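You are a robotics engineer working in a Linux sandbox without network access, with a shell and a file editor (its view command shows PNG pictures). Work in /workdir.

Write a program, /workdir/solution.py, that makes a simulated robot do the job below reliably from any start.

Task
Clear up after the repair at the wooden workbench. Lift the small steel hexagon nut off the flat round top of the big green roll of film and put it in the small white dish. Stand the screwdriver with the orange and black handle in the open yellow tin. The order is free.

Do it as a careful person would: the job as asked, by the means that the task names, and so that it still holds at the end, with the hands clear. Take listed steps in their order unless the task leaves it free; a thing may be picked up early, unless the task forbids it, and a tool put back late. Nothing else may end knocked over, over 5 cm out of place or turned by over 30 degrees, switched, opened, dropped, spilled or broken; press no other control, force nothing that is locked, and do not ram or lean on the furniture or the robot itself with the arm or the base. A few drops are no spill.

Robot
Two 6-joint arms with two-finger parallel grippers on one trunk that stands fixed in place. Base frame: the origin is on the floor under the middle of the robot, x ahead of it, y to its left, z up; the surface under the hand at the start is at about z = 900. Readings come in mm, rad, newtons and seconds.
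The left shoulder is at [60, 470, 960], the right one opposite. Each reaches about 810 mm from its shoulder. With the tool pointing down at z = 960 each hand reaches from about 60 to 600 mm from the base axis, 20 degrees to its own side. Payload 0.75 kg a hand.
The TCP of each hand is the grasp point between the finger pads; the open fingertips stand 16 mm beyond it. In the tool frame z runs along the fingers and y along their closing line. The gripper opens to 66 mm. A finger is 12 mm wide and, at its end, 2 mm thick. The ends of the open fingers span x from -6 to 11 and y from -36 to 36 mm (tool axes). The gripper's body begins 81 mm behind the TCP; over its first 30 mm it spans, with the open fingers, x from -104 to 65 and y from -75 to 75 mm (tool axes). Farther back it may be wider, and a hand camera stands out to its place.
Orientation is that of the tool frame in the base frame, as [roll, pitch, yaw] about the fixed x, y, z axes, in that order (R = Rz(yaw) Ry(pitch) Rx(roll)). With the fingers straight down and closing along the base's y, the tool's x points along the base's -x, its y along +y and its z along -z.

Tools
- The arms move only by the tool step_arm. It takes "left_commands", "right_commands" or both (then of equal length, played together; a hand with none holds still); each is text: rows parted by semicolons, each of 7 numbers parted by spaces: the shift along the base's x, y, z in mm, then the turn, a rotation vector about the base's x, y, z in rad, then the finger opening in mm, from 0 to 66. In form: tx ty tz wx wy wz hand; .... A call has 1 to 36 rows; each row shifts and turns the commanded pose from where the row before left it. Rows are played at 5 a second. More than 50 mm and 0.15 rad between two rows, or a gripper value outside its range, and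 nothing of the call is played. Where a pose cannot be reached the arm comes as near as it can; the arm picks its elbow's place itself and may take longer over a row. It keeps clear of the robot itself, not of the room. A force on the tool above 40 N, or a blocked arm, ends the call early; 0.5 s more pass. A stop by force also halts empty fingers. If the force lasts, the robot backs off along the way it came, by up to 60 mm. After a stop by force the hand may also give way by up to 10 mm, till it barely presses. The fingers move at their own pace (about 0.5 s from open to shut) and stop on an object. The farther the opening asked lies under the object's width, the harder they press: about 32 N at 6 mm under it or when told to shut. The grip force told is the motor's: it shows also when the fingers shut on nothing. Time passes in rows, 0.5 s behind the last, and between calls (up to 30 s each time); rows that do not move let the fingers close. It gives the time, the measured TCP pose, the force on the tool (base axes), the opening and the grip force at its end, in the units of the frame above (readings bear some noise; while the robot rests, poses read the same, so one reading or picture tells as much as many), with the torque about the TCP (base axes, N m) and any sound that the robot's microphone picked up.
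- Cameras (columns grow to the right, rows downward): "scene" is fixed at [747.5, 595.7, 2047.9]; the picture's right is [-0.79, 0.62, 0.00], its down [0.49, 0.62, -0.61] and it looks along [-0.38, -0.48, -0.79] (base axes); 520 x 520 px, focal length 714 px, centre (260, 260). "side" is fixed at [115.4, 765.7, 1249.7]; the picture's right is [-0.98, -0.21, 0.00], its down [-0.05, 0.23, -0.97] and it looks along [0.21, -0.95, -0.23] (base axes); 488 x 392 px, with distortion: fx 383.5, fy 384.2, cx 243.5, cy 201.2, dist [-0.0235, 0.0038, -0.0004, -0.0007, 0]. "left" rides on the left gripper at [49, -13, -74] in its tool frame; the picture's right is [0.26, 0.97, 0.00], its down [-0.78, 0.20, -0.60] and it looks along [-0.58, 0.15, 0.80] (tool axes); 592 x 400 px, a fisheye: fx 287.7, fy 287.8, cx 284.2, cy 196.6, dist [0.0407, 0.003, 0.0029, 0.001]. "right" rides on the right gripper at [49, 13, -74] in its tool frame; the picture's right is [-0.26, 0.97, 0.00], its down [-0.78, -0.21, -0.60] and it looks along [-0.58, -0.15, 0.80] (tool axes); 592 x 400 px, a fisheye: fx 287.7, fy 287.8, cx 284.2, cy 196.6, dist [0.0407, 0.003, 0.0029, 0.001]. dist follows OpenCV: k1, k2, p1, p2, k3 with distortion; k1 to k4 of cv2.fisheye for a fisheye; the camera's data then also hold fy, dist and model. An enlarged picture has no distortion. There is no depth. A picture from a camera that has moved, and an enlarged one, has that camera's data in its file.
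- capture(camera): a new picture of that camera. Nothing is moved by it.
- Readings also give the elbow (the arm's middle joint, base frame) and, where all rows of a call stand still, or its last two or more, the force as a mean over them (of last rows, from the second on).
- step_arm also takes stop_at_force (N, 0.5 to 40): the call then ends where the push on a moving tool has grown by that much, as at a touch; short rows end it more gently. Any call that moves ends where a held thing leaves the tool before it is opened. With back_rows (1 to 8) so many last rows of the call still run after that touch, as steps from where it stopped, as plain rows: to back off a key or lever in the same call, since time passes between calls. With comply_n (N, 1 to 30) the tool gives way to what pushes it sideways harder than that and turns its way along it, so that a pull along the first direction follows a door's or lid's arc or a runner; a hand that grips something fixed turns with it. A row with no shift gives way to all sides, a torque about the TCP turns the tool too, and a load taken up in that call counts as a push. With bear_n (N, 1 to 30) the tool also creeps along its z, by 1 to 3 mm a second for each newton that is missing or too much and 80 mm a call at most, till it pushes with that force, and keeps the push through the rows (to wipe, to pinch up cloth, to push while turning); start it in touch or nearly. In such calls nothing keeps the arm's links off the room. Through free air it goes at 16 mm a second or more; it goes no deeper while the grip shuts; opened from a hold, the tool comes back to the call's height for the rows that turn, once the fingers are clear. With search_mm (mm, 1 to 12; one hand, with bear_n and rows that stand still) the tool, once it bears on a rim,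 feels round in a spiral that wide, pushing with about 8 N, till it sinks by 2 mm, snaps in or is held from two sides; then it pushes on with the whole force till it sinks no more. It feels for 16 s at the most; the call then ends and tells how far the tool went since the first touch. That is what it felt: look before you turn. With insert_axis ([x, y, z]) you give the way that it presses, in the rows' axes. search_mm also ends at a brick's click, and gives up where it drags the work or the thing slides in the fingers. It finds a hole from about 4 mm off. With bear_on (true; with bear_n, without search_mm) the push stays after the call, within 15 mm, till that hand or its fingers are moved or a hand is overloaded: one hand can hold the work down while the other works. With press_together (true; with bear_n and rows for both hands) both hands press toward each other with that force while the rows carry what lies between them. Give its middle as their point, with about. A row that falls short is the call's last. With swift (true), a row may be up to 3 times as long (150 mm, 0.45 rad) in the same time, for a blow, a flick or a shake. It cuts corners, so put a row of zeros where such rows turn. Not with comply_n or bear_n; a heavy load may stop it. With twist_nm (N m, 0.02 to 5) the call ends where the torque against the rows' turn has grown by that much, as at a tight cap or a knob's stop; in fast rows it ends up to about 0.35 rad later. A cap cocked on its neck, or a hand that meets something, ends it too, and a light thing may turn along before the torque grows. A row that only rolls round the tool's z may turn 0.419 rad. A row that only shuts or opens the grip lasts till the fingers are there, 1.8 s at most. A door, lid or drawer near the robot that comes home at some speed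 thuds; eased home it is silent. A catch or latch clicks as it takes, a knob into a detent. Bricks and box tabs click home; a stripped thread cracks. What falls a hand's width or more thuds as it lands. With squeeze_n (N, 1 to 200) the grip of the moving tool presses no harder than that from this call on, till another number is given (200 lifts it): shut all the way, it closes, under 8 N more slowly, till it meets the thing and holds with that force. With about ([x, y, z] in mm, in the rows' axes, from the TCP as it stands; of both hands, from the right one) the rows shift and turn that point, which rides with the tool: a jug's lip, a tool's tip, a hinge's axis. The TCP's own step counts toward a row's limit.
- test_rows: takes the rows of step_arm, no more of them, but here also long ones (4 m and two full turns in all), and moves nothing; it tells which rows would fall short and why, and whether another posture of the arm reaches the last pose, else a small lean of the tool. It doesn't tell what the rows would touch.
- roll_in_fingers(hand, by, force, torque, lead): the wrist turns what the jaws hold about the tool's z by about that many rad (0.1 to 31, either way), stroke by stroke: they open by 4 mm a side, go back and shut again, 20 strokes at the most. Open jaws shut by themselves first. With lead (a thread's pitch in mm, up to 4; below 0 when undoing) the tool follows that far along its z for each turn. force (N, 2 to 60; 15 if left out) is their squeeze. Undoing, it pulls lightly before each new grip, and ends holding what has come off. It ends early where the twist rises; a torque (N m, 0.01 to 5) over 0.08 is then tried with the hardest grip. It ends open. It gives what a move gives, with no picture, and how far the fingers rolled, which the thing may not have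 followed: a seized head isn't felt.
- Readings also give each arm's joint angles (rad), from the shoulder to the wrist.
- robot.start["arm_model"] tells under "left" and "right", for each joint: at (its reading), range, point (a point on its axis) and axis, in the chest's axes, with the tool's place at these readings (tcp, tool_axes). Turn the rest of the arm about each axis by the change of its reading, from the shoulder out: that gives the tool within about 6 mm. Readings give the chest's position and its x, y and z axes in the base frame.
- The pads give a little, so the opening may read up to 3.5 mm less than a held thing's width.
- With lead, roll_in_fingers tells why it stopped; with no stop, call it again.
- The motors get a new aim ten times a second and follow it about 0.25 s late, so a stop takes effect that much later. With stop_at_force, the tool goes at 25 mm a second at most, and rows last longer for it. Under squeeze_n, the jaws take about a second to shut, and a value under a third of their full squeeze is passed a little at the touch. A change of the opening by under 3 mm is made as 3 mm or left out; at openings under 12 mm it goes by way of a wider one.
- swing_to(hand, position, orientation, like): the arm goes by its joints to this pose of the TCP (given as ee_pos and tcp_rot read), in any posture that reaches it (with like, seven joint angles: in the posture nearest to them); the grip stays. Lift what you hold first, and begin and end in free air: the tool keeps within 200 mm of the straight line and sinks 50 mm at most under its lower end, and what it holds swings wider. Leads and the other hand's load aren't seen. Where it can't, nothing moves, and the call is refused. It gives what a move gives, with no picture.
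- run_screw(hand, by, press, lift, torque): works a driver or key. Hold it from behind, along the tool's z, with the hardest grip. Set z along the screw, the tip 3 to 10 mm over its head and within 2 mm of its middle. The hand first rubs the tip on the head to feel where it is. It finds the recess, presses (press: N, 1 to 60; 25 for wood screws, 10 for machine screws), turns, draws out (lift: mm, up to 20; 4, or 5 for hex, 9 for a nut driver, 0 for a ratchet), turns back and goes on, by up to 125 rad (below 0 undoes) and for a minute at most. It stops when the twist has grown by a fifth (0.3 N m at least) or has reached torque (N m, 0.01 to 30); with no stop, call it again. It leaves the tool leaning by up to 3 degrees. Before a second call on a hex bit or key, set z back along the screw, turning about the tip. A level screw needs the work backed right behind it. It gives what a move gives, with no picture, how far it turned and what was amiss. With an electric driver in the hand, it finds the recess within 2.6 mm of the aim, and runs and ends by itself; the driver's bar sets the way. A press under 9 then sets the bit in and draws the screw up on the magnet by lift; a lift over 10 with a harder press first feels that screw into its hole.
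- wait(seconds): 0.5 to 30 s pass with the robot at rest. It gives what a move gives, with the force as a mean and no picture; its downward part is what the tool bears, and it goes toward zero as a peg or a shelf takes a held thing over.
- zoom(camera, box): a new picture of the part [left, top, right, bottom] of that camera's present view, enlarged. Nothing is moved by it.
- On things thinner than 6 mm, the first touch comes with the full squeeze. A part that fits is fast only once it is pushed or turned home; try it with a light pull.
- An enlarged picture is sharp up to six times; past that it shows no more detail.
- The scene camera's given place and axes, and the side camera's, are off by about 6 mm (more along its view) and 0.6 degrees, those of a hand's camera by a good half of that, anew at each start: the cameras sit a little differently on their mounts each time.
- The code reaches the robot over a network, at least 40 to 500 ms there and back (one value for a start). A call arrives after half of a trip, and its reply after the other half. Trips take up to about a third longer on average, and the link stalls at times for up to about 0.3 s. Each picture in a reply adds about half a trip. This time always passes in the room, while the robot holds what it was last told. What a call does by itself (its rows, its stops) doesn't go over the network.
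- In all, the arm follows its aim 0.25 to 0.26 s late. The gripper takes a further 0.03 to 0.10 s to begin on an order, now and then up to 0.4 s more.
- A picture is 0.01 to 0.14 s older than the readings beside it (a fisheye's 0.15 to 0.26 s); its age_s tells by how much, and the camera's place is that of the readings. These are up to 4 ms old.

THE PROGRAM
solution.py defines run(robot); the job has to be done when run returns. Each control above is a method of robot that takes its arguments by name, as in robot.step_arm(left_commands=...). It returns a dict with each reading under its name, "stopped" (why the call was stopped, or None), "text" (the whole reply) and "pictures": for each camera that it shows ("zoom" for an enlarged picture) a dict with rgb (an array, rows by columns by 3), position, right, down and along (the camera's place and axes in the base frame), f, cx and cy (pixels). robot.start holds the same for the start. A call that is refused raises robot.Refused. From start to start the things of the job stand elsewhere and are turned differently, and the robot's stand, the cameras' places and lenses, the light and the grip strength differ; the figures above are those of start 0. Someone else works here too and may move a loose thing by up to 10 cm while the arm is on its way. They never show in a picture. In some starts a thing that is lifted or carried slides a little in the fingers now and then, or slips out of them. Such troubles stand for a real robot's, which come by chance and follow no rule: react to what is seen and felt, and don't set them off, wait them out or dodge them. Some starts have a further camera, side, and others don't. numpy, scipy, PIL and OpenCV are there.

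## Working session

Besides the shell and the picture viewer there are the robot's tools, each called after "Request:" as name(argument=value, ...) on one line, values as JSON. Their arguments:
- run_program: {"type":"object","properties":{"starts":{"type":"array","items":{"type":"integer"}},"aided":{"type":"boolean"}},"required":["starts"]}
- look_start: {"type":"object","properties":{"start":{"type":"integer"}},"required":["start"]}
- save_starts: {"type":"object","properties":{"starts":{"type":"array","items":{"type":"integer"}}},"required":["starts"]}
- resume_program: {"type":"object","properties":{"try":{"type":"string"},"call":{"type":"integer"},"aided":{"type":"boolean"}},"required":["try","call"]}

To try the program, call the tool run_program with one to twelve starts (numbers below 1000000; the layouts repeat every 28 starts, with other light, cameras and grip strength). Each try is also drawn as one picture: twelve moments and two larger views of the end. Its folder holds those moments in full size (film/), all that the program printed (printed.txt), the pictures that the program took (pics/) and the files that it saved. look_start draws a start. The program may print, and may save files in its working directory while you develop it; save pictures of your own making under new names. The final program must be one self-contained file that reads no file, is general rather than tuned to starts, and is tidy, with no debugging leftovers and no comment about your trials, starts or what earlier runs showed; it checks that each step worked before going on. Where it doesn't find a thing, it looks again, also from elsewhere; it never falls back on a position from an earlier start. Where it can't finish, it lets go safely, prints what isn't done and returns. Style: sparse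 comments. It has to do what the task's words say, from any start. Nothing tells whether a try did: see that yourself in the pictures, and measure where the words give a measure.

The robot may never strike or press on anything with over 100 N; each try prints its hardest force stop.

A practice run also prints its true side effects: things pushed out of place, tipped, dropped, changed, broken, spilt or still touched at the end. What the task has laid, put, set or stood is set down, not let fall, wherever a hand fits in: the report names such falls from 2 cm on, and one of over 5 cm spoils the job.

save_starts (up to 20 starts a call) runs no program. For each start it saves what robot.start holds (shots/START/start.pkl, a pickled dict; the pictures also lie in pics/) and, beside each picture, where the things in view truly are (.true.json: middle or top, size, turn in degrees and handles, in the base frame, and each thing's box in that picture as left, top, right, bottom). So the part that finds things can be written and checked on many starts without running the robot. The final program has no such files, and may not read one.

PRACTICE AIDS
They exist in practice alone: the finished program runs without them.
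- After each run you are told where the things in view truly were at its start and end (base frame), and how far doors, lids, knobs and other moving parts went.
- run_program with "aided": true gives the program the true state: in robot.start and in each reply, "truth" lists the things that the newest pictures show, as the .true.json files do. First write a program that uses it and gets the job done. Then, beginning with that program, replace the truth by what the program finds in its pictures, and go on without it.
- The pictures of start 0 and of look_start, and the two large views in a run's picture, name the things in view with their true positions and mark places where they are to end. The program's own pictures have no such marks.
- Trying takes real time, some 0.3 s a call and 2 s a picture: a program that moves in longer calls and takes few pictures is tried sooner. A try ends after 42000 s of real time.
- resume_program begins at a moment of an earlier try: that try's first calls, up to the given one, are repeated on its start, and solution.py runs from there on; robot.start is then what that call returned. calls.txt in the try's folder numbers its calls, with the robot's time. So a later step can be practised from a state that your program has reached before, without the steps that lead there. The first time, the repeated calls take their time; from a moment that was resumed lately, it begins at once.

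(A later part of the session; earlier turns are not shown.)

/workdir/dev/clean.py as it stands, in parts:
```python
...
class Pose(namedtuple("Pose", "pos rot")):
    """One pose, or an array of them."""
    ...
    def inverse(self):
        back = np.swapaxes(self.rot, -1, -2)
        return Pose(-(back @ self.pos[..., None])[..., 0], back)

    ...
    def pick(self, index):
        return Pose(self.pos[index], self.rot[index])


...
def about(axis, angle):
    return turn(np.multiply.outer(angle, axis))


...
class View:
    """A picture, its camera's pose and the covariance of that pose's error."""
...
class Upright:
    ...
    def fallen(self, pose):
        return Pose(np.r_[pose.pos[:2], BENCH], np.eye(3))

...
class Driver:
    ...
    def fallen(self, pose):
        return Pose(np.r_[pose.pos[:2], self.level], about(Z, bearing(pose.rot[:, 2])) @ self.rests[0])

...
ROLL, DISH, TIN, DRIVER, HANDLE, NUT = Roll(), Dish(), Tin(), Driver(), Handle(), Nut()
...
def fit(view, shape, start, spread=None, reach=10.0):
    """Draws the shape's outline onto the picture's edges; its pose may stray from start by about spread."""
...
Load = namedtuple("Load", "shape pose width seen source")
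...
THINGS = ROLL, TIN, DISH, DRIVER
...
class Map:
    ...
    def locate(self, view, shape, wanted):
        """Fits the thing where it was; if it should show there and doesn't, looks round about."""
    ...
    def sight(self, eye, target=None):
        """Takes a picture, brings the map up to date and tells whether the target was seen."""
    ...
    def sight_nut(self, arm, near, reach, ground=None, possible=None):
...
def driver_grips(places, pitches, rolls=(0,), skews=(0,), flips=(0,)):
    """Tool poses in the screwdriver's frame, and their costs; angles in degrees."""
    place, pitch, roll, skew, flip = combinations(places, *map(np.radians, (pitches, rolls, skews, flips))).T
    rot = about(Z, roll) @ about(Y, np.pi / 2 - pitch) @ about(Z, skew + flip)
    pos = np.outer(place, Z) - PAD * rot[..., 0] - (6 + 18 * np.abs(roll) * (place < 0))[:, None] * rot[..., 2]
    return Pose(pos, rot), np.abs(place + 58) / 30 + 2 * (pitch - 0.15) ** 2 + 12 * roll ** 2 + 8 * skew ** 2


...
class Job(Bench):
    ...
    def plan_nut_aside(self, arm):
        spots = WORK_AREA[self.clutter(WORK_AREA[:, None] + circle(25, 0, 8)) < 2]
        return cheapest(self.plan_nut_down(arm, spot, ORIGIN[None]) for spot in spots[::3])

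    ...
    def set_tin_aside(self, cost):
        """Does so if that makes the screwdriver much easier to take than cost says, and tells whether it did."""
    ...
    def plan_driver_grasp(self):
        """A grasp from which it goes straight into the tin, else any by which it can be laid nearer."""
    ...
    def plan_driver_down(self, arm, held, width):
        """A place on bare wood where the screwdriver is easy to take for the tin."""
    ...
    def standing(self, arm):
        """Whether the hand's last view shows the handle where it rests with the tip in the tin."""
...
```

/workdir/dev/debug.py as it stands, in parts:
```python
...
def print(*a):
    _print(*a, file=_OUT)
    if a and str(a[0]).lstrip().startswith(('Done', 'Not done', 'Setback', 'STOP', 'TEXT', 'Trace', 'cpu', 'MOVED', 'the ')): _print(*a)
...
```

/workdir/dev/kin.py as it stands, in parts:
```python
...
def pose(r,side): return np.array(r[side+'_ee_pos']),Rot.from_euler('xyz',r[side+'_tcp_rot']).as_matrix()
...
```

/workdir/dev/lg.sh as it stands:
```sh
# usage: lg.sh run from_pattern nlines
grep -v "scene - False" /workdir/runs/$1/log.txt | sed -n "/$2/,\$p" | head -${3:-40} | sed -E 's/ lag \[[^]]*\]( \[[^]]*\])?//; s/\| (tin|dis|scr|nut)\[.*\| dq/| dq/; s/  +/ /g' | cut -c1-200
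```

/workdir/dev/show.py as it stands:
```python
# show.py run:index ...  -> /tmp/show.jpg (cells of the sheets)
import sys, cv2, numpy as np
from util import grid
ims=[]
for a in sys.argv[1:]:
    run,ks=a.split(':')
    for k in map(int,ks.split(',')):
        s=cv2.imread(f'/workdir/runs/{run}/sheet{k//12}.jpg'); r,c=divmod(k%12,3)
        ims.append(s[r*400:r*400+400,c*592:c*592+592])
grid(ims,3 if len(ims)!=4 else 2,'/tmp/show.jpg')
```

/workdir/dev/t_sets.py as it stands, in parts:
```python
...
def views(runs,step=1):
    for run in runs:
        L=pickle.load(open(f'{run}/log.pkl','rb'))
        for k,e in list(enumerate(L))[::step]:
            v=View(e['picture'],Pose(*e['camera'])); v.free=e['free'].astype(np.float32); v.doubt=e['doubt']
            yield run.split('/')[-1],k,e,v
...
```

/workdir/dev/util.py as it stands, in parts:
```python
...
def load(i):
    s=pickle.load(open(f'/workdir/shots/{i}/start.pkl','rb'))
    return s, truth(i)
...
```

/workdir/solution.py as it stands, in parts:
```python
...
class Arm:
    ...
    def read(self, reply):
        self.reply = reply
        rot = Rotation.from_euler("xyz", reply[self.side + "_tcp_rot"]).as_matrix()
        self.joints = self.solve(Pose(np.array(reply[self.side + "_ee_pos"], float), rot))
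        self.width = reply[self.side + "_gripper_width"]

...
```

Request:
run_program(starts=[124,125,126,127,128,129,130,131,132,133,134,148])

```text
start 124: the program ran to its end; ended at 114 s after 75 calls; force stops 0; side effects: none; picture: runs/030_start124/film.png
truly, at the start (base frame, mm): nut middle [433.0, 180.0, 1034.0], turned -90.0 degrees; oven dish top [294.0, 160.0, 904.0], turned -103.0 degrees; cross screwdriver middle [312.0, -9.0, 915.0], turned -101.0 degrees; tea tin middle [501.0, -229.0, 952.0], turned 103.0 degrees; rubber mallet middle [398.0, -450.0, 929.0], turned 0.0 degrees; hex key middle [398.0, -300.0, 902.0], turned -70.0 degrees; scrubbing brush middle [367.0, -700.0, 942.0], turned 0.0 degrees; seal jaw middle [598.0, -420.0, 920.0], turned -96.0 degrees; drying dish middle [294.0, 160.0, 915.0], turned -103.0 degrees; film roll middle [498.0, 180.0, 965.0], turned -90.0 degrees; pull wheel middle [650.0, -590.0, 930.0], turned -96.0 degrees
truly, at the end (base frame, mm): nut middle [294.0, 159.0, 908.0], turned -105.0 degrees; oven dish top [294.0, 160.0, 904.0], turned -103.0 degrees; cross screwdriver middle [502.0, -215.0, 994.0], turned -92.0 degrees; tea tin middle [501.0, -229.0, 952.0], turned 103.0 degrees; rubber mallet middle [398.0, -450.0, 929.0], turned 0.0 degrees; hex key middle [398.0, -300.0, 902.0], turned -70.0 degrees; scrubbing brush middle [367.0, -700.0, 942.0], turned 0.0 degrees; seal jaw middle [598.0, -420.0, 920.0], turned -96.0 degrees; drying dish middle [294.0, 160.0, 915.0], turned -103.0 degrees; film roll middle [498.0, 180.0, 965.0], turned -90.0 degrees; pull wheel middle [650.0, -590.0, 930.0], turned -96.0 degrees
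Done: the nut is in the dish
Done: the screwdriver stands in the tin
cpu 6 clock 113.9

start 125: the program ran to its end; ended at 141 s after 102 calls; force stops 0; side effects: none; picture: runs/030_start125/film.png
truly, at the start (base frame, mm): nut middle [470.0, 130.0, 1034.0], turned -90.0 degrees; oven dish top [327.0, 80.0, 904.0], turned 18.0 degrees; cross screwdriver middle [500.0, -145.0, 915.0], turned 57.0 degrees; tea tin middle [356.0, -144.0, 952.0], turned 3.0 degrees; drying dish middle [327.0, 80.0, 915.0], turned 18.0 degrees; hex key middle [435.0, -350.0, 902.0], turned -70.0 degrees; film roll middle [535.0, 130.0, 965.0], turned -90.0 degrees
truly, at the end (base frame, mm): nut middle [326.0, 83.0, 908.0], turned -104.0 degrees; oven dish top [327.0, 80.0, 904.0], turned 18.0 degrees; cross screwdriver middle [372.0, -149.0, 993.0], turned -173.0 degrees; tea tin middle [357.0, -144.0, 952.0], turned 3.0 degrees; hex key middle [435.0, -350.0, 902.0], turned -70.0 degrees; rubber mallet middle [435.0, -500.0, 929.0], turned 0.0 degrees; scrubbing brush middle [417.0, -750.0, 942.0], turned 0.0 degrees; seal jaw middle [635.0, -470.0, 920.0], turned -96.0 degrees
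Done: the nut is in the dish
   STOP stopped in row 8 (right hand): the held thing left the tool; the commanded pose is now the measured one | ['left_contact_force: [1.0, -0.8, -0.7]', 'left_grip_force: 0.1', 'right_contact_force: [0.4, 0.1, 0.0]', 'right_grip_force: 24.9']
Setback: the right arm was stopped: stopped in row 8 (right hand): the held thing left the tool; the commanded pose is now the measured one
Done: the screwdriver stands in the tin
cpu 7 clock 140.6

start 126: the program ran to its end; ended at 140 s after 97 calls; force stops 0; side effects: none; picture: runs/030_start126/film.png
truly, at the start (base frame, mm): nut middle [462.0, 130.0, 1034.0], turned -90.0 degrees; oven dish top [329.0, 172.0, 904.0], turned 80.0 degrees; cross screwdriver middle [310.0, -81.0, 915.0], turned 86.0 degrees; tea tin middle [404.0, -162.0, 952.0], turned 138.0 degrees; hex key middle [427.0, -350.0, 902.0], turned -70.0 degrees; drying dish middle [329.0, 172.0, 915.0], turned 80.0 degrees; film roll middle [527.0, 130.0, 965.0], turned -90.0 degrees
truly, at the end (base frame, mm): nut middle [328.0, 171.0, 908.0], turned -103.0 degrees; oven dish top [329.0, 172.0, 904.0], turned 80.0 degrees; cross screwdriver middle [412.0, -172.0, 994.0], turned 143.0 degrees; tea tin middle [403.0, -162.0, 952.0], turned 138.0 degrees; hex key middle [427.0, -350.0, 902.0], turned -70.0 degrees; rubber mallet middle [427.0, -500.0, 929.0], turned 0.0 degrees; scrubbing brush middle [417.0, -750.0, 942.0], turned 0.0 degrees; drying dish middle [329.0, 172.0, 915.0], turned 80.0 degrees; seal jaw middle [627.0, -470.0, 920.0], turned -96.0 degrees
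Setback: the nut isn't where it was
Done: the nut is in the dish
Done: the screwdriver stands in the tin
cpu 7 clock 140.1

start 127: the program ran to its end; ended at 121 s after 83 calls; force stops 0; side effects: none; picture: runs/030_start127/film.png
truly, at the start (base frame, mm): nut middle [535.0, 169.0, 1034.0], turned -90.0 degrees; oven dish top [401.0, 98.0, 904.0], turned 31.0 degrees; cross screwdriver middle [426.0, -11.0, 915.0], turned -4.0 degrees; tea tin middle [397.0, -189.0, 952.0], turned 139.0 degrees; scrubbing brush middle [417.0, -650.0, 942.0], turned 0.0 degrees; drying dish middle [401.0, 98.0, 915.0], turned 31.0 degrees; hex key middle [500.0, -311.0, 902.0], turned -70.0 degrees; rubber mallet middle [500.0, -461.0, 929.0], turned 0.0 degrees; film roll middle [600.0, 169.0, 965.0], turned -90.0 degrees
truly, at the end (base frame, mm): nut middle [399.0, 100.0, 908.0], turned -105.0 degrees; oven dish top [401.0, 98.0, 904.0], turned 31.0 degrees; cross screwdriver middle [397.0, -176.0, 994.0], turned -100.0 degrees; tea tin middle [397.0, -189.0, 952.0], turned 139.0 degrees; scrubbing brush middle [417.0, -650.0, 942.0], turned 0.0 degrees; hex key middle [500.0, -311.0, 902.0], turned -70.0 degrees; rubber mallet middle [500.0, -461.0, 929.0], turned 0.0 degrees
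Done: the nut is in the dish
Done: the screwdriver stands in the tin
cpu 6 clock 120.8

start 128: the program ran to its end; ended at 127 s after 80 calls; force stops 0; side effects: none; picture: runs/030_start128/film.png
truly, at the start (base frame, mm): nut middle [535.0, 174.0, 1034.0], turned -90.0 degrees; oven dish top [410.0, 117.0, 904.0], turned 86.0 degrees; cross screwdriver middle [492.0, -20.0, 915.0], turned 35.0 degrees; tea tin middle [500.0, -180.0, 952.0], turned 33.0 degrees; drying dish middle [410.0, 117.0, 915.0], turned 86.0 degrees; hex key middle [500.0, -306.0, 902.0], turned -70.0 degrees; rubber mallet middle [500.0, -456.0, 929.0], turned 0.0 degrees; scrubbing brush middle [417.0, -750.0, 942.0], turned 0.0 degrees; film roll middle [600.0, 174.0, 965.0], turned -90.0 degrees
truly, at the end (base frame, mm): nut middle [408.0, 118.0, 908.0], turned -134.0 degrees; oven dish top [410.0, 117.0, 904.0], turned 86.0 degrees; cross screwdriver middle [501.0, -166.0, 994.0], turned -92.0 degrees; tea tin middle [500.0, -179.0, 952.0], turned 33.0 degrees; hex key middle [500.0, -306.0, 902.0], turned -70.0 degrees; rubber mallet middle [500.0, -456.0, 929.0], turned 0.0 degrees; scrubbing brush middle [417.0, -750.0, 942.0], turned 0.0 degrees; drying dish middle [410.0, 117.0, 915.0], turned 86.0 degrees
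Done: the nut is in the dish
Done: the screwdriver stands in the tin
cpu 5 clock 127.0

start 129: the program ran to its end; ended at 114 s after 82 calls; force stops 0; side effects: none; picture: runs/030_start129/film.png
truly, at the start (base frame, mm): nut middle [454.0, 230.0, 1034.0], turned -90.0 degrees; oven dish top [315.0, 170.0, 904.0], turned 174.0 degrees; cross screwdriver middle [485.0, -47.0, 915.0], turned -85.0 degrees; tea tin middle [364.0, -108.0, 952.0], turned -53.0 degrees; scrubbing brush middle [367.0, -650.0, 942.0], turned 0.0 degrees; rubber mallet middle [419.0, -400.0, 929.0], turned 0.0 degrees; hex key middle [419.0, -250.0, 902.0], turned -70.0 degrees; seal jaw middle [619.0, -370.0, 920.0], turned -96.0 degrees; pull wheel middle [650.0, -540.0, 930.0], turned -96.0 degrees
truly, at the end (base frame, mm): nut middle [316.0, 170.0, 908.0], turned -106.0 degrees; oven dish top [315.0, 170.0, 904.0], turned 174.0 degrees; cross screwdriver middle [362.0, -87.0, 990.0], turned -90.0 degrees; tea tin middle [364.0, -107.0, 952.0], turned -52.0 degrees; scrubbing brush middle [367.0, -650.0, 942.0], turned 0.0 degrees; rubber mallet middle [419.0, -400.0, 929.0], turned 0.0 degrees; hex key middle [419.0, -250.0, 902.0], turned -70.0 degrees; film roll middle [519.0, 230.0, 965.0], turned -90.0 degrees; drying dish middle [315.0, 170.0, 915.0], turned 174.0 degrees; seal jaw middle [619.0, -370.0, 920.0], turned -96.0 degrees; pull wheel middle [650.0, -540.0, 930.0], turned -96.0 degrees
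Done: the nut is in the dish
Done: the screwdriver stands in the tin
cpu 5 clock 114.0

start 130: the program ran to its end; ended at 108 s after 82 calls; force stops 0; side effects: none; picture: runs/030_start130/film.png
truly, at the start (base frame, mm): nut middle [485.0, 51.0, 1034.0], turned -90.0 degrees; oven dish top [276.0, 5.0, 904.0], turned -121.0 degrees; cross screwdriver middle [356.0, -201.0, 915.0], turned 69.0 degrees; tea tin middle [479.0, -140.0, 952.0], turned -93.0 degrees; drying dish middle [276.0, 5.0, 915.0], turned -121.0 degrees; hex key middle [450.0, -429.0, 902.0], turned -70.0 degrees; film roll middle [550.0, 51.0, 965.0], turned -90.0 degrees
truly, at the end (base frame, mm): nut middle [274.0, 8.0, 908.0], turned -58.0 degrees; oven dish top [276.0, 5.0, 904.0], turned -121.0 degrees; cross screwdriver middle [492.0, -147.0, 994.0], turned 153.0 degrees; tea tin middle [480.0, -141.0, 952.0], turned -93.0 degrees; hex key middle [450.0, -429.0, 902.0], turned -70.0 degrees; rubber mallet middle [450.0, -579.0, 929.0], turned 0.0 degrees; scrubbing brush middle [367.0, -800.0, 942.0], turned 0.0 degrees; seal jaw middle [650.0, -549.0, 920.0], turned -96.0 degrees
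Done: the nut is in the dish
Done: the screwdriver stands in the tin
cpu 6 clock 108.0

start 131: the program ran to its end; ended at 132 s after 97 calls; force stops 0; side effects: none; picture: runs/030_start131/film.png
truly, at the start (base frame, mm): nut middle [450.0, 130.0, 1034.0], turned -90.0 degrees; oven dish top [313.0, 125.0, 904.0], turned -136.0 degrees; cross screwdriver middle [557.0, -87.0, 915.0], turned 115.0 degrees; tea tin middle [430.0, -148.0, 952.0], turned 90.0 degrees; hex key middle [415.0, -350.0, 902.0], turned -70.0 degrees; rubber mallet middle [415.0, -500.0, 929.0], turned 0.0 degrees; scrubbing brush middle [367.0, -750.0, 942.0], turned 0.0 degrees; seal jaw middle [615.0, -470.0, 920.0], turned -96.0 degrees; drying dish middle [313.0, 125.0, 915.0], turned -136.0 degrees; film roll middle [515.0, 130.0, 965.0], turned -90.0 degrees
truly, at the end (base frame, mm): nut middle [312.0, 122.0, 908.0], turned -90.0 degrees; oven dish top [313.0, 125.0, 904.0], turned -136.0 degrees; cross screwdriver middle [443.0, -146.0, 994.0], turned 177.0 degrees; tea tin middle [429.0, -148.0, 952.0], turned 90.0 degrees; hex key middle [415.0, -350.0, 902.0], turned -70.0 degrees; rubber mallet middle [415.0, -500.0, 929.0], turned 0.0 degrees; scrubbing brush middle [367.0, -750.0, 942.0], turned 0.0 degrees; seal jaw middle [615.0, -470.0, 920.0], turned -96.0 degrees; drying dish middle [313.0, 125.0, 915.0], turned -136.0 degrees; film roll middle [515.0, 130.0, 965.0], turned -90.0 degrees
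Setback: the nut isn't where it was
Done: the nut is in the dish
Done: the screwdriver stands in the tin
cpu 7 clock 132.1

start 132: the program ran to its end; ended at 470 s after 220 calls; force stops 0; side effects: none; picture: runs/030_start132/film.png
truly, at the start (base frame, mm): nut middle [535.0, 275.0, 1034.0], turned -90.0 degrees; oven dish top [429.0, 274.0, 904.0], turned -135.0 degrees; cross screwdriver middle [548.0, 2.0, 915.0], turned -109.0 degrees; tea tin middle [432.0, -11.0, 952.0], turned 162.0 degrees; scrubbing brush middle [417.0, -650.0, 942.0], turned 0.0 degrees; rubber mallet middle [500.0, -355.0, 929.0], turned 0.0 degrees; hex key middle [500.0, -205.0, 902.0], turned -70.0 degrees
truly, at the end (base frame, mm): nut middle [610.0, 300.0, 908.0], turned -41.0 degrees; oven dish top [429.0, 274.0, 904.0], turned -135.0 degrees; cross screwdriver middle [415.0, -22.0, 990.0], turned 34.0 degrees; tea tin middle [432.0, -11.0, 952.0], turned 162.0 degrees; scrubbing brush middle [417.0, -650.0, 942.0], turned 0.0 degrees; drying dish middle [429.0, 274.0, 915.0], turned -135.0 degrees; rubber mallet middle [500.0, -355.0, 929.0], turned 0.0 degrees; hex key middle [500.0, -205.0, 902.0], turned -70.0 degrees; film roll middle [600.0, 275.0, 965.0], turned -90.0 degrees
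   TEXT heard: thud, thud, thud
Setback: the nut isn't where it was
Setback: the nut isn't to be seen
Setback: the nut isn't to be seen
Done: the screwdriver stands in the tin
Setback: the nut isn't to be seen
Setback: the nut isn't to be seen
Not done: the nut is in the dish
cpu 82 clock 470.1

start 133: the program ran to its end; ended at 119 s after 76 calls; force stops 0; side effects: none; picture: runs/030_start133/film.png
truly, at the start (base frame, mm): nut middle [487.0, 130.0, 1034.0], turned -90.0 degrees; oven dish top [351.0, 146.0, 904.0], turned -65.0 degrees; cross screwdriver middle [517.0, -37.0, 915.0], turned 163.0 degrees; tea tin middle [503.0, -233.0, 952.0], turned -122.0 degrees; hex key middle [452.0, -350.0, 902.0], turned -70.0 degrees; rubber mallet middle [452.0, -500.0, 929.0], turned 0.0 degrees; scrubbing brush middle [417.0, -750.0, 942.0], turned 0.0 degrees; drying dish middle [351.0, 146.0, 915.0], turned -65.0 degrees; seal jaw middle [652.0, -470.0, 920.0], turned -96.0 degrees
truly, at the end (base frame, mm): nut middle [351.0, 148.0, 908.0], turned -90.0 degrees; oven dish top [351.0, 146.0, 904.0], turned -65.0 degrees; cross screwdriver middle [516.0, -238.0, 994.0], turned 148.0 degrees; tea tin middle [503.0, -233.0, 952.0], turned -122.0 degrees; hex key middle [452.0, -350.0, 902.0], turned -70.0 degrees; rubber mallet middle [452.0, -500.0, 929.0], turned 0.0 degrees; scrubbing brush middle [417.0, -750.0, 942.0], turned 0.0 degrees; drying dish middle [351.0, 146.0, 915.0], turned -65.0 degrees; seal jaw middle [652.0, -470.0, 920.0], turned -96.0 degrees
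Done: the nut is in the dish
Done: the screwdriver stands in the tin
cpu 6 clock 118.9

start 134: the program ran to its end; ended at 116 s after 83 calls; force stops 0; side effects: none; picture: runs/030_start134/film.png
truly, at the start (base frame, mm): nut middle [485.0, 41.0, 1034.0], turned -90.0 degrees; oven dish top [318.0, 156.0, 904.0], turned 127.0 degrees; cross screwdriver middle [332.0, -96.0, 915.0], turned -7.0 degrees; tea tin middle [533.0, -263.0, 952.0], turned 128.0 degrees; drying dish middle [318.0, 156.0, 915.0], turned 127.0 degrees; film roll middle [550.0, 41.0, 965.0], turned -90.0 degrees
truly, at the end (base frame, mm): nut middle [317.0, 163.0, 908.0], turned -89.0 degrees; oven dish top [318.0, 156.0, 904.0], turned 127.0 degrees; cross screwdriver middle [541.0, -250.0, 994.0], turned -121.0 degrees; tea tin middle [534.0, -261.0, 952.0], turned 128.0 degrees; hex key middle [450.0, -439.0, 902.0], turned -70.0 degrees; rubber mallet middle [450.0, -589.0, 929.0], turned 0.0 degrees; drying dish middle [318.0, 156.0, 915.0], turned 127.0 degrees; scrubbing brush middle [367.0, -800.0, 942.0], turned 0.0 degrees; seal jaw middle [650.0, -559.0, 920.0], turned -96.0 degrees
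Done: the nut is in the dish
Done: the screwdriver stands in the tin
cpu 7 clock 116.4

start 148: the program ran to its end; ended at 255 s after 179 calls; force stops 0; side effects: none; picture: runs/030_start148/film.png
truly, at the start (base frame, mm): nut middle [594.0, 130.0, 1034.0], turned -90.0 degrees; oven dish top [499.0, 167.0, 904.0], turned 167.0 degrees; cross screwdriver middle [665.0, -94.0, 915.0], turned -99.0 degrees; tea tin middle [548.0, -187.0, 952.0], turned 74.0 degrees
truly, at the end (base frame, mm): nut middle [503.0, 157.0, 908.0], turned -60.0 degrees; oven dish top [499.0, 167.0, 904.0], turned 167.0 degrees; cross screwdriver middle [567.0, -195.0, 994.0], turned -179.0 degrees; tea tin middle [554.0, -193.0, 952.0], turned 63.0 degrees; hex key middle [559.0, -350.0, 902.0], turned -70.0 degrees; scrubbing brush middle [516.0, -750.0, 942.0], turned 0.0 degrees; rubber mallet middle [559.0, -500.0, 929.0], turned 0.0 degrees; drying dish middle [499.0, 167.0, 915.0], turned 167.0 degrees
Done: the nut is in the dish
Done: the screwdriver stands in the tin
cpu 13 clock 254.8
```

```bash
cd /workdir; sh dev/lg.sh 030_start132 "take nut" 13 | sed -E 's/\| (fil|tin|dis|scr|nut)\[.*\| dq \[[^]]*\]//' | cut -c1-150; grep -n "" runs/030_start132/calls.txt | sed -n 8,20p | cut -c1-110; cd dev; python3 - <<'EOF'
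import pickle
L=pickle.load(open('/workdir/runs/030_start132/log.pkl','rb'))
print([(k,e['side'],e['target']) for k,e in enumerate(L[:16])])
EOF
```

```text
take nut left cost 1.0 z [ 8. -41. -91.] x [ 18. -89. 42.] rel [ 2.7 8.1 17.1]
[17.7] grip 40 -> 40.2
[20.4] swing left to [ -8. 24. 49. -27. 100. -118.] left [-0.6 -0.4 -0.4] w 40.2
[20.4] #5 left nut False | film 0.96/0.58 dish 1.00/0.65  tcp [ 529.6 318.5 1120. ]
 match_nut reach 15: 0.76 [ 537.5 277.5 1030. ]
 nut fit 1.00/1.00 at [ 538.2 277.1 1030. ] err tcp [ 529.7 318.2 1119.8]
 TEXT heard: thud, thud, thud
[24.9] move by [ 4.9 -22.8 -50.9] x2 left [ 0.2 -0.3 0.8] w 40.2
[24.9] #7 left nut False | film 0.91/0.36 dish 0.91/0.41  tcp [ 534.2 294.6 1069. ]
 match_nut reach 15: 0.24 [ 544.9 284.8 1030. ]
Setback: the nut isn't where it was
[27.8] move by [-4.3 24. 50.6] x1 left [-2. -3.3 -5.2] w 40.2
[29.3] grip 66 -> 65.9
8:8 15.8 s capture
9:9 17.7 s step_arm
10:10 20.4 s step_arm
11:11 20.8 s capture
12:12 21.3 s capture
13:13 23.6 s step_arm
14:14 24.9 s step_arm
15:15 25.2 s capture
16:16 25.8 s capture
17:17 27.8 s step_arm
18:18 29.3 s step_arm
19:19 29.6 s capture
20:20 32.1 s step_arm
[(0, 'scene', 'dish'), (1, 'left', 'dish'), (2, 'scene', 'nut'), (3, 'left', 'nut'), (4, 'scene', '-'), (5, 'left', 'nut'), (6, 'scene', '-'), (7, 'left', 'nut'), (8, 'scene', 'dish'), (9, 'left', 'dish'), (10, 'scene', 'nut'), (11, 'left', 'nut'), (12, 'left', 'nut'), (13, 'left', 'nut'), (14, 'left', 'nut'), (15, 'left', 'nut')]
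```

```bash
cd /workdir/dev && python3 show.py 030_start132:5,7,11,12,13,14
```

```text
(no output)
```

View /tmp/show.jpg

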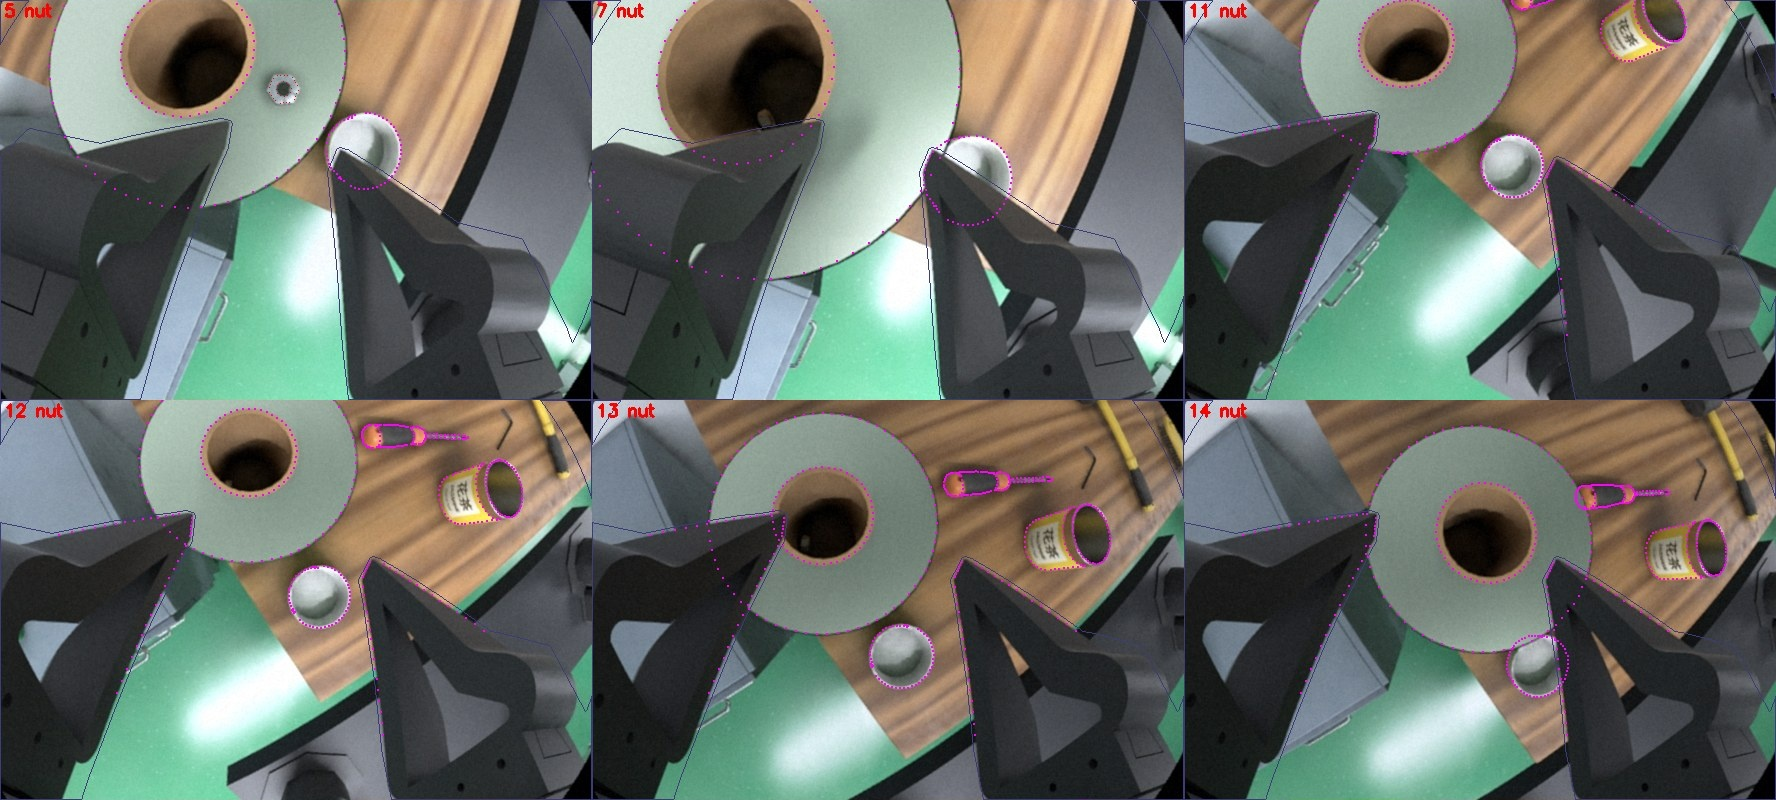

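```bash
cd /workdir; cd dev && head -12 vis.py && cat > t_fuzz.py <<'EOF'
from t_sets import *
import warnings,collections,traceback,time
warnings.simplefilter('error')
rng=np.random.default_rng(0); errs=collections.Counter()
L=pickle.load(open('../runs/030_start148/log.pkl','rb'))
e=[e for e in L if e['load'] and e['load'][0]=='screwdriver'][0]
v=View(e['picture'],Pose(*e['mount']))
def tryit(name,f):
    try: return f()
    except Trouble: pass
    except Exception as x: errs[name,type(x).__name__,traceback.format_exc().split('\n')[-4].strip()[:90],str(x)[:60]]+=1
for i in range(2500):
    R=Rotation.random(random_state=i).as_matrix(); p=v.pose.pos+rng.normal(0,[10,40,120][i%3],3)+R[:,2]*rng.uniform(0,90)
    tryit('driver',lambda:fit(v,DRIVER,Pose(p,R),[5,2,5,.1,.2,.1],reach=8))
    sh=[ROLL,TIN,DISH,NUT,HANDLE][i%5]; tryit(sh.name,lambda:fit(v,sh,Pose(p,R)))
class Rb:
    Refused=RuntimeError; start=pickle.load(open('../shots/8/start.pkl','rb'))
    def capture(s,camera): return {'pictures':{camera:s.start['pictures'][camera]}}
j=Job(Rb()); j.sight(j.scene,TIN); j.sight(j.scene,DRIVER); print([k.name for k in j.at])
arm=j.arms[1]; held=driver_grips([-58],[10])[0].pick(0).inverse()
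j.wood[:]=0
print(tryit('down',lambda:j.plan_driver_down(arm,held,32).cost))
arm.load=Load(NUT,Pose(np.array([3,0,17.]),about(Y,np.pi)),15,True,None); print(tryit('aside',lambda:j.plan_nut_aside(arm).cost)); arm.load=None
print(tryit('tin',lambda:j.set_tin_aside(30)))
for lum in (0,255):
    pic=dict(Rb.start['pictures']['left']); pic['rgb']=np.full_like(pic['rgb'],lum); w=View(pic,j.arms[0].camera)
    for sh in THINGS: tryit('blank',lambda:j.locate(w,sh,True))
    j.views[j.arms[0]]=w; tryit('blanknut',lambda:j.sight_nut(j.arms[0],np.array([300,100,900.]),96,'pale')); tryit('standing',lambda:j.standing(j.arms[0]))
for x,y in ((900,0),(200,500),(750,-450)):
    j.at[DRIVER]=DRIVER.fallen(Pose(np.array([x,y,0.]),DRIVER.rests[5])); print(tryit('far',lambda:j.plan_driver_grasp().cost),end=' ')
print(); [print(k,n) for k,n in errs.items()]
EOF
OMP_NUM_THREADS=1 python3 t_fuzz.py 2>&1 | tail -20 | cut -c1-250
```

```text
import sys; sys.path.insert(0,'/workdir')
from clean import *
from util import load,truth,grid
import pickle,glob,json,time
np.set_printoptions(precision=2,suppress=True,linewidth=200)
def overlay(view,shape,f,im=None,sc=1,col=(0,0,255)):
    if im is None: im=cv2.resize(view.picture['rgb'][:,:,::-1],None,fx=sc,fy=sc,interpolation=cv2.INTER_CUBIC)
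    at=view.correction(f.error).inverse()@f.pose
    for p in shape.outline(at.local(view.pose.pos)):
        for u in view.project(at.place(p[1])):
            if np.abs(u).max()<3000: cv2.circle(im,tuple(int(v) for v in u*sc),1,col,-1)
    return im
Exception ignored in: <_io.FileIO name='../runs/030_start148/log.pkl' mode='rb' closefd=True>
Traceback (most recent call last):
  File "/workdir/dev/t_fuzz.py", line 5, in <module>
    L=pickle.load(open('../runs/030_start148/log.pkl','rb'))
ResourceWarning: unclosed file <_io.BufferedReader name='../runs/030_start148/log.pkl'>
Exception ignored in: <_io.FileIO name='../shots/8/start.pkl' mode='rb' closefd=True>
Traceback (most recent call last):
  File "/workdir/dev/t_fuzz.py", line 17, in Rb
    Refused=RuntimeError; start=pickle.load(open('../shots/8/start.pkl','rb'))
ResourceWarning: unclosed file <_io.BufferedReader name='../shots/8/start.pkl'>
['film roll', 'dish', 'screwdriver', 'tin']
inf
inf
False
inf inf 1.279908064453546 
```

```bash
cd /workdir && sh build.sh && wc -l solution.py && grep -nE "open\(|imwrite|imread|np\.save|np\.load|pickle|truth|DEBUG|dev|log\(" solution.py; python -c "import ast;ast.parse(open('solution.py').read());print('ok')"; cat build.sh
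```

```text
1402 solution.py
129:    log = np.log(rgb + 4)
517:    flat = np.log(sample(view.rgb, pixels) + 20)
ok
cd /workdir
python3 - <<'PY'
import glob
text = "\n\n\n".join(open(f).read().strip("\n") for f in sorted(glob.glob("src/[a-z]_*.py"))) + "\n"
open("solution.py", "w").write(text); open("dev/clean.py", "w").write(text)
PY
[ "$1" = dev ] && cat dev/debug.py >> solution.py
python3 -m py_compile solution.py; rm -rf __pycache__
```

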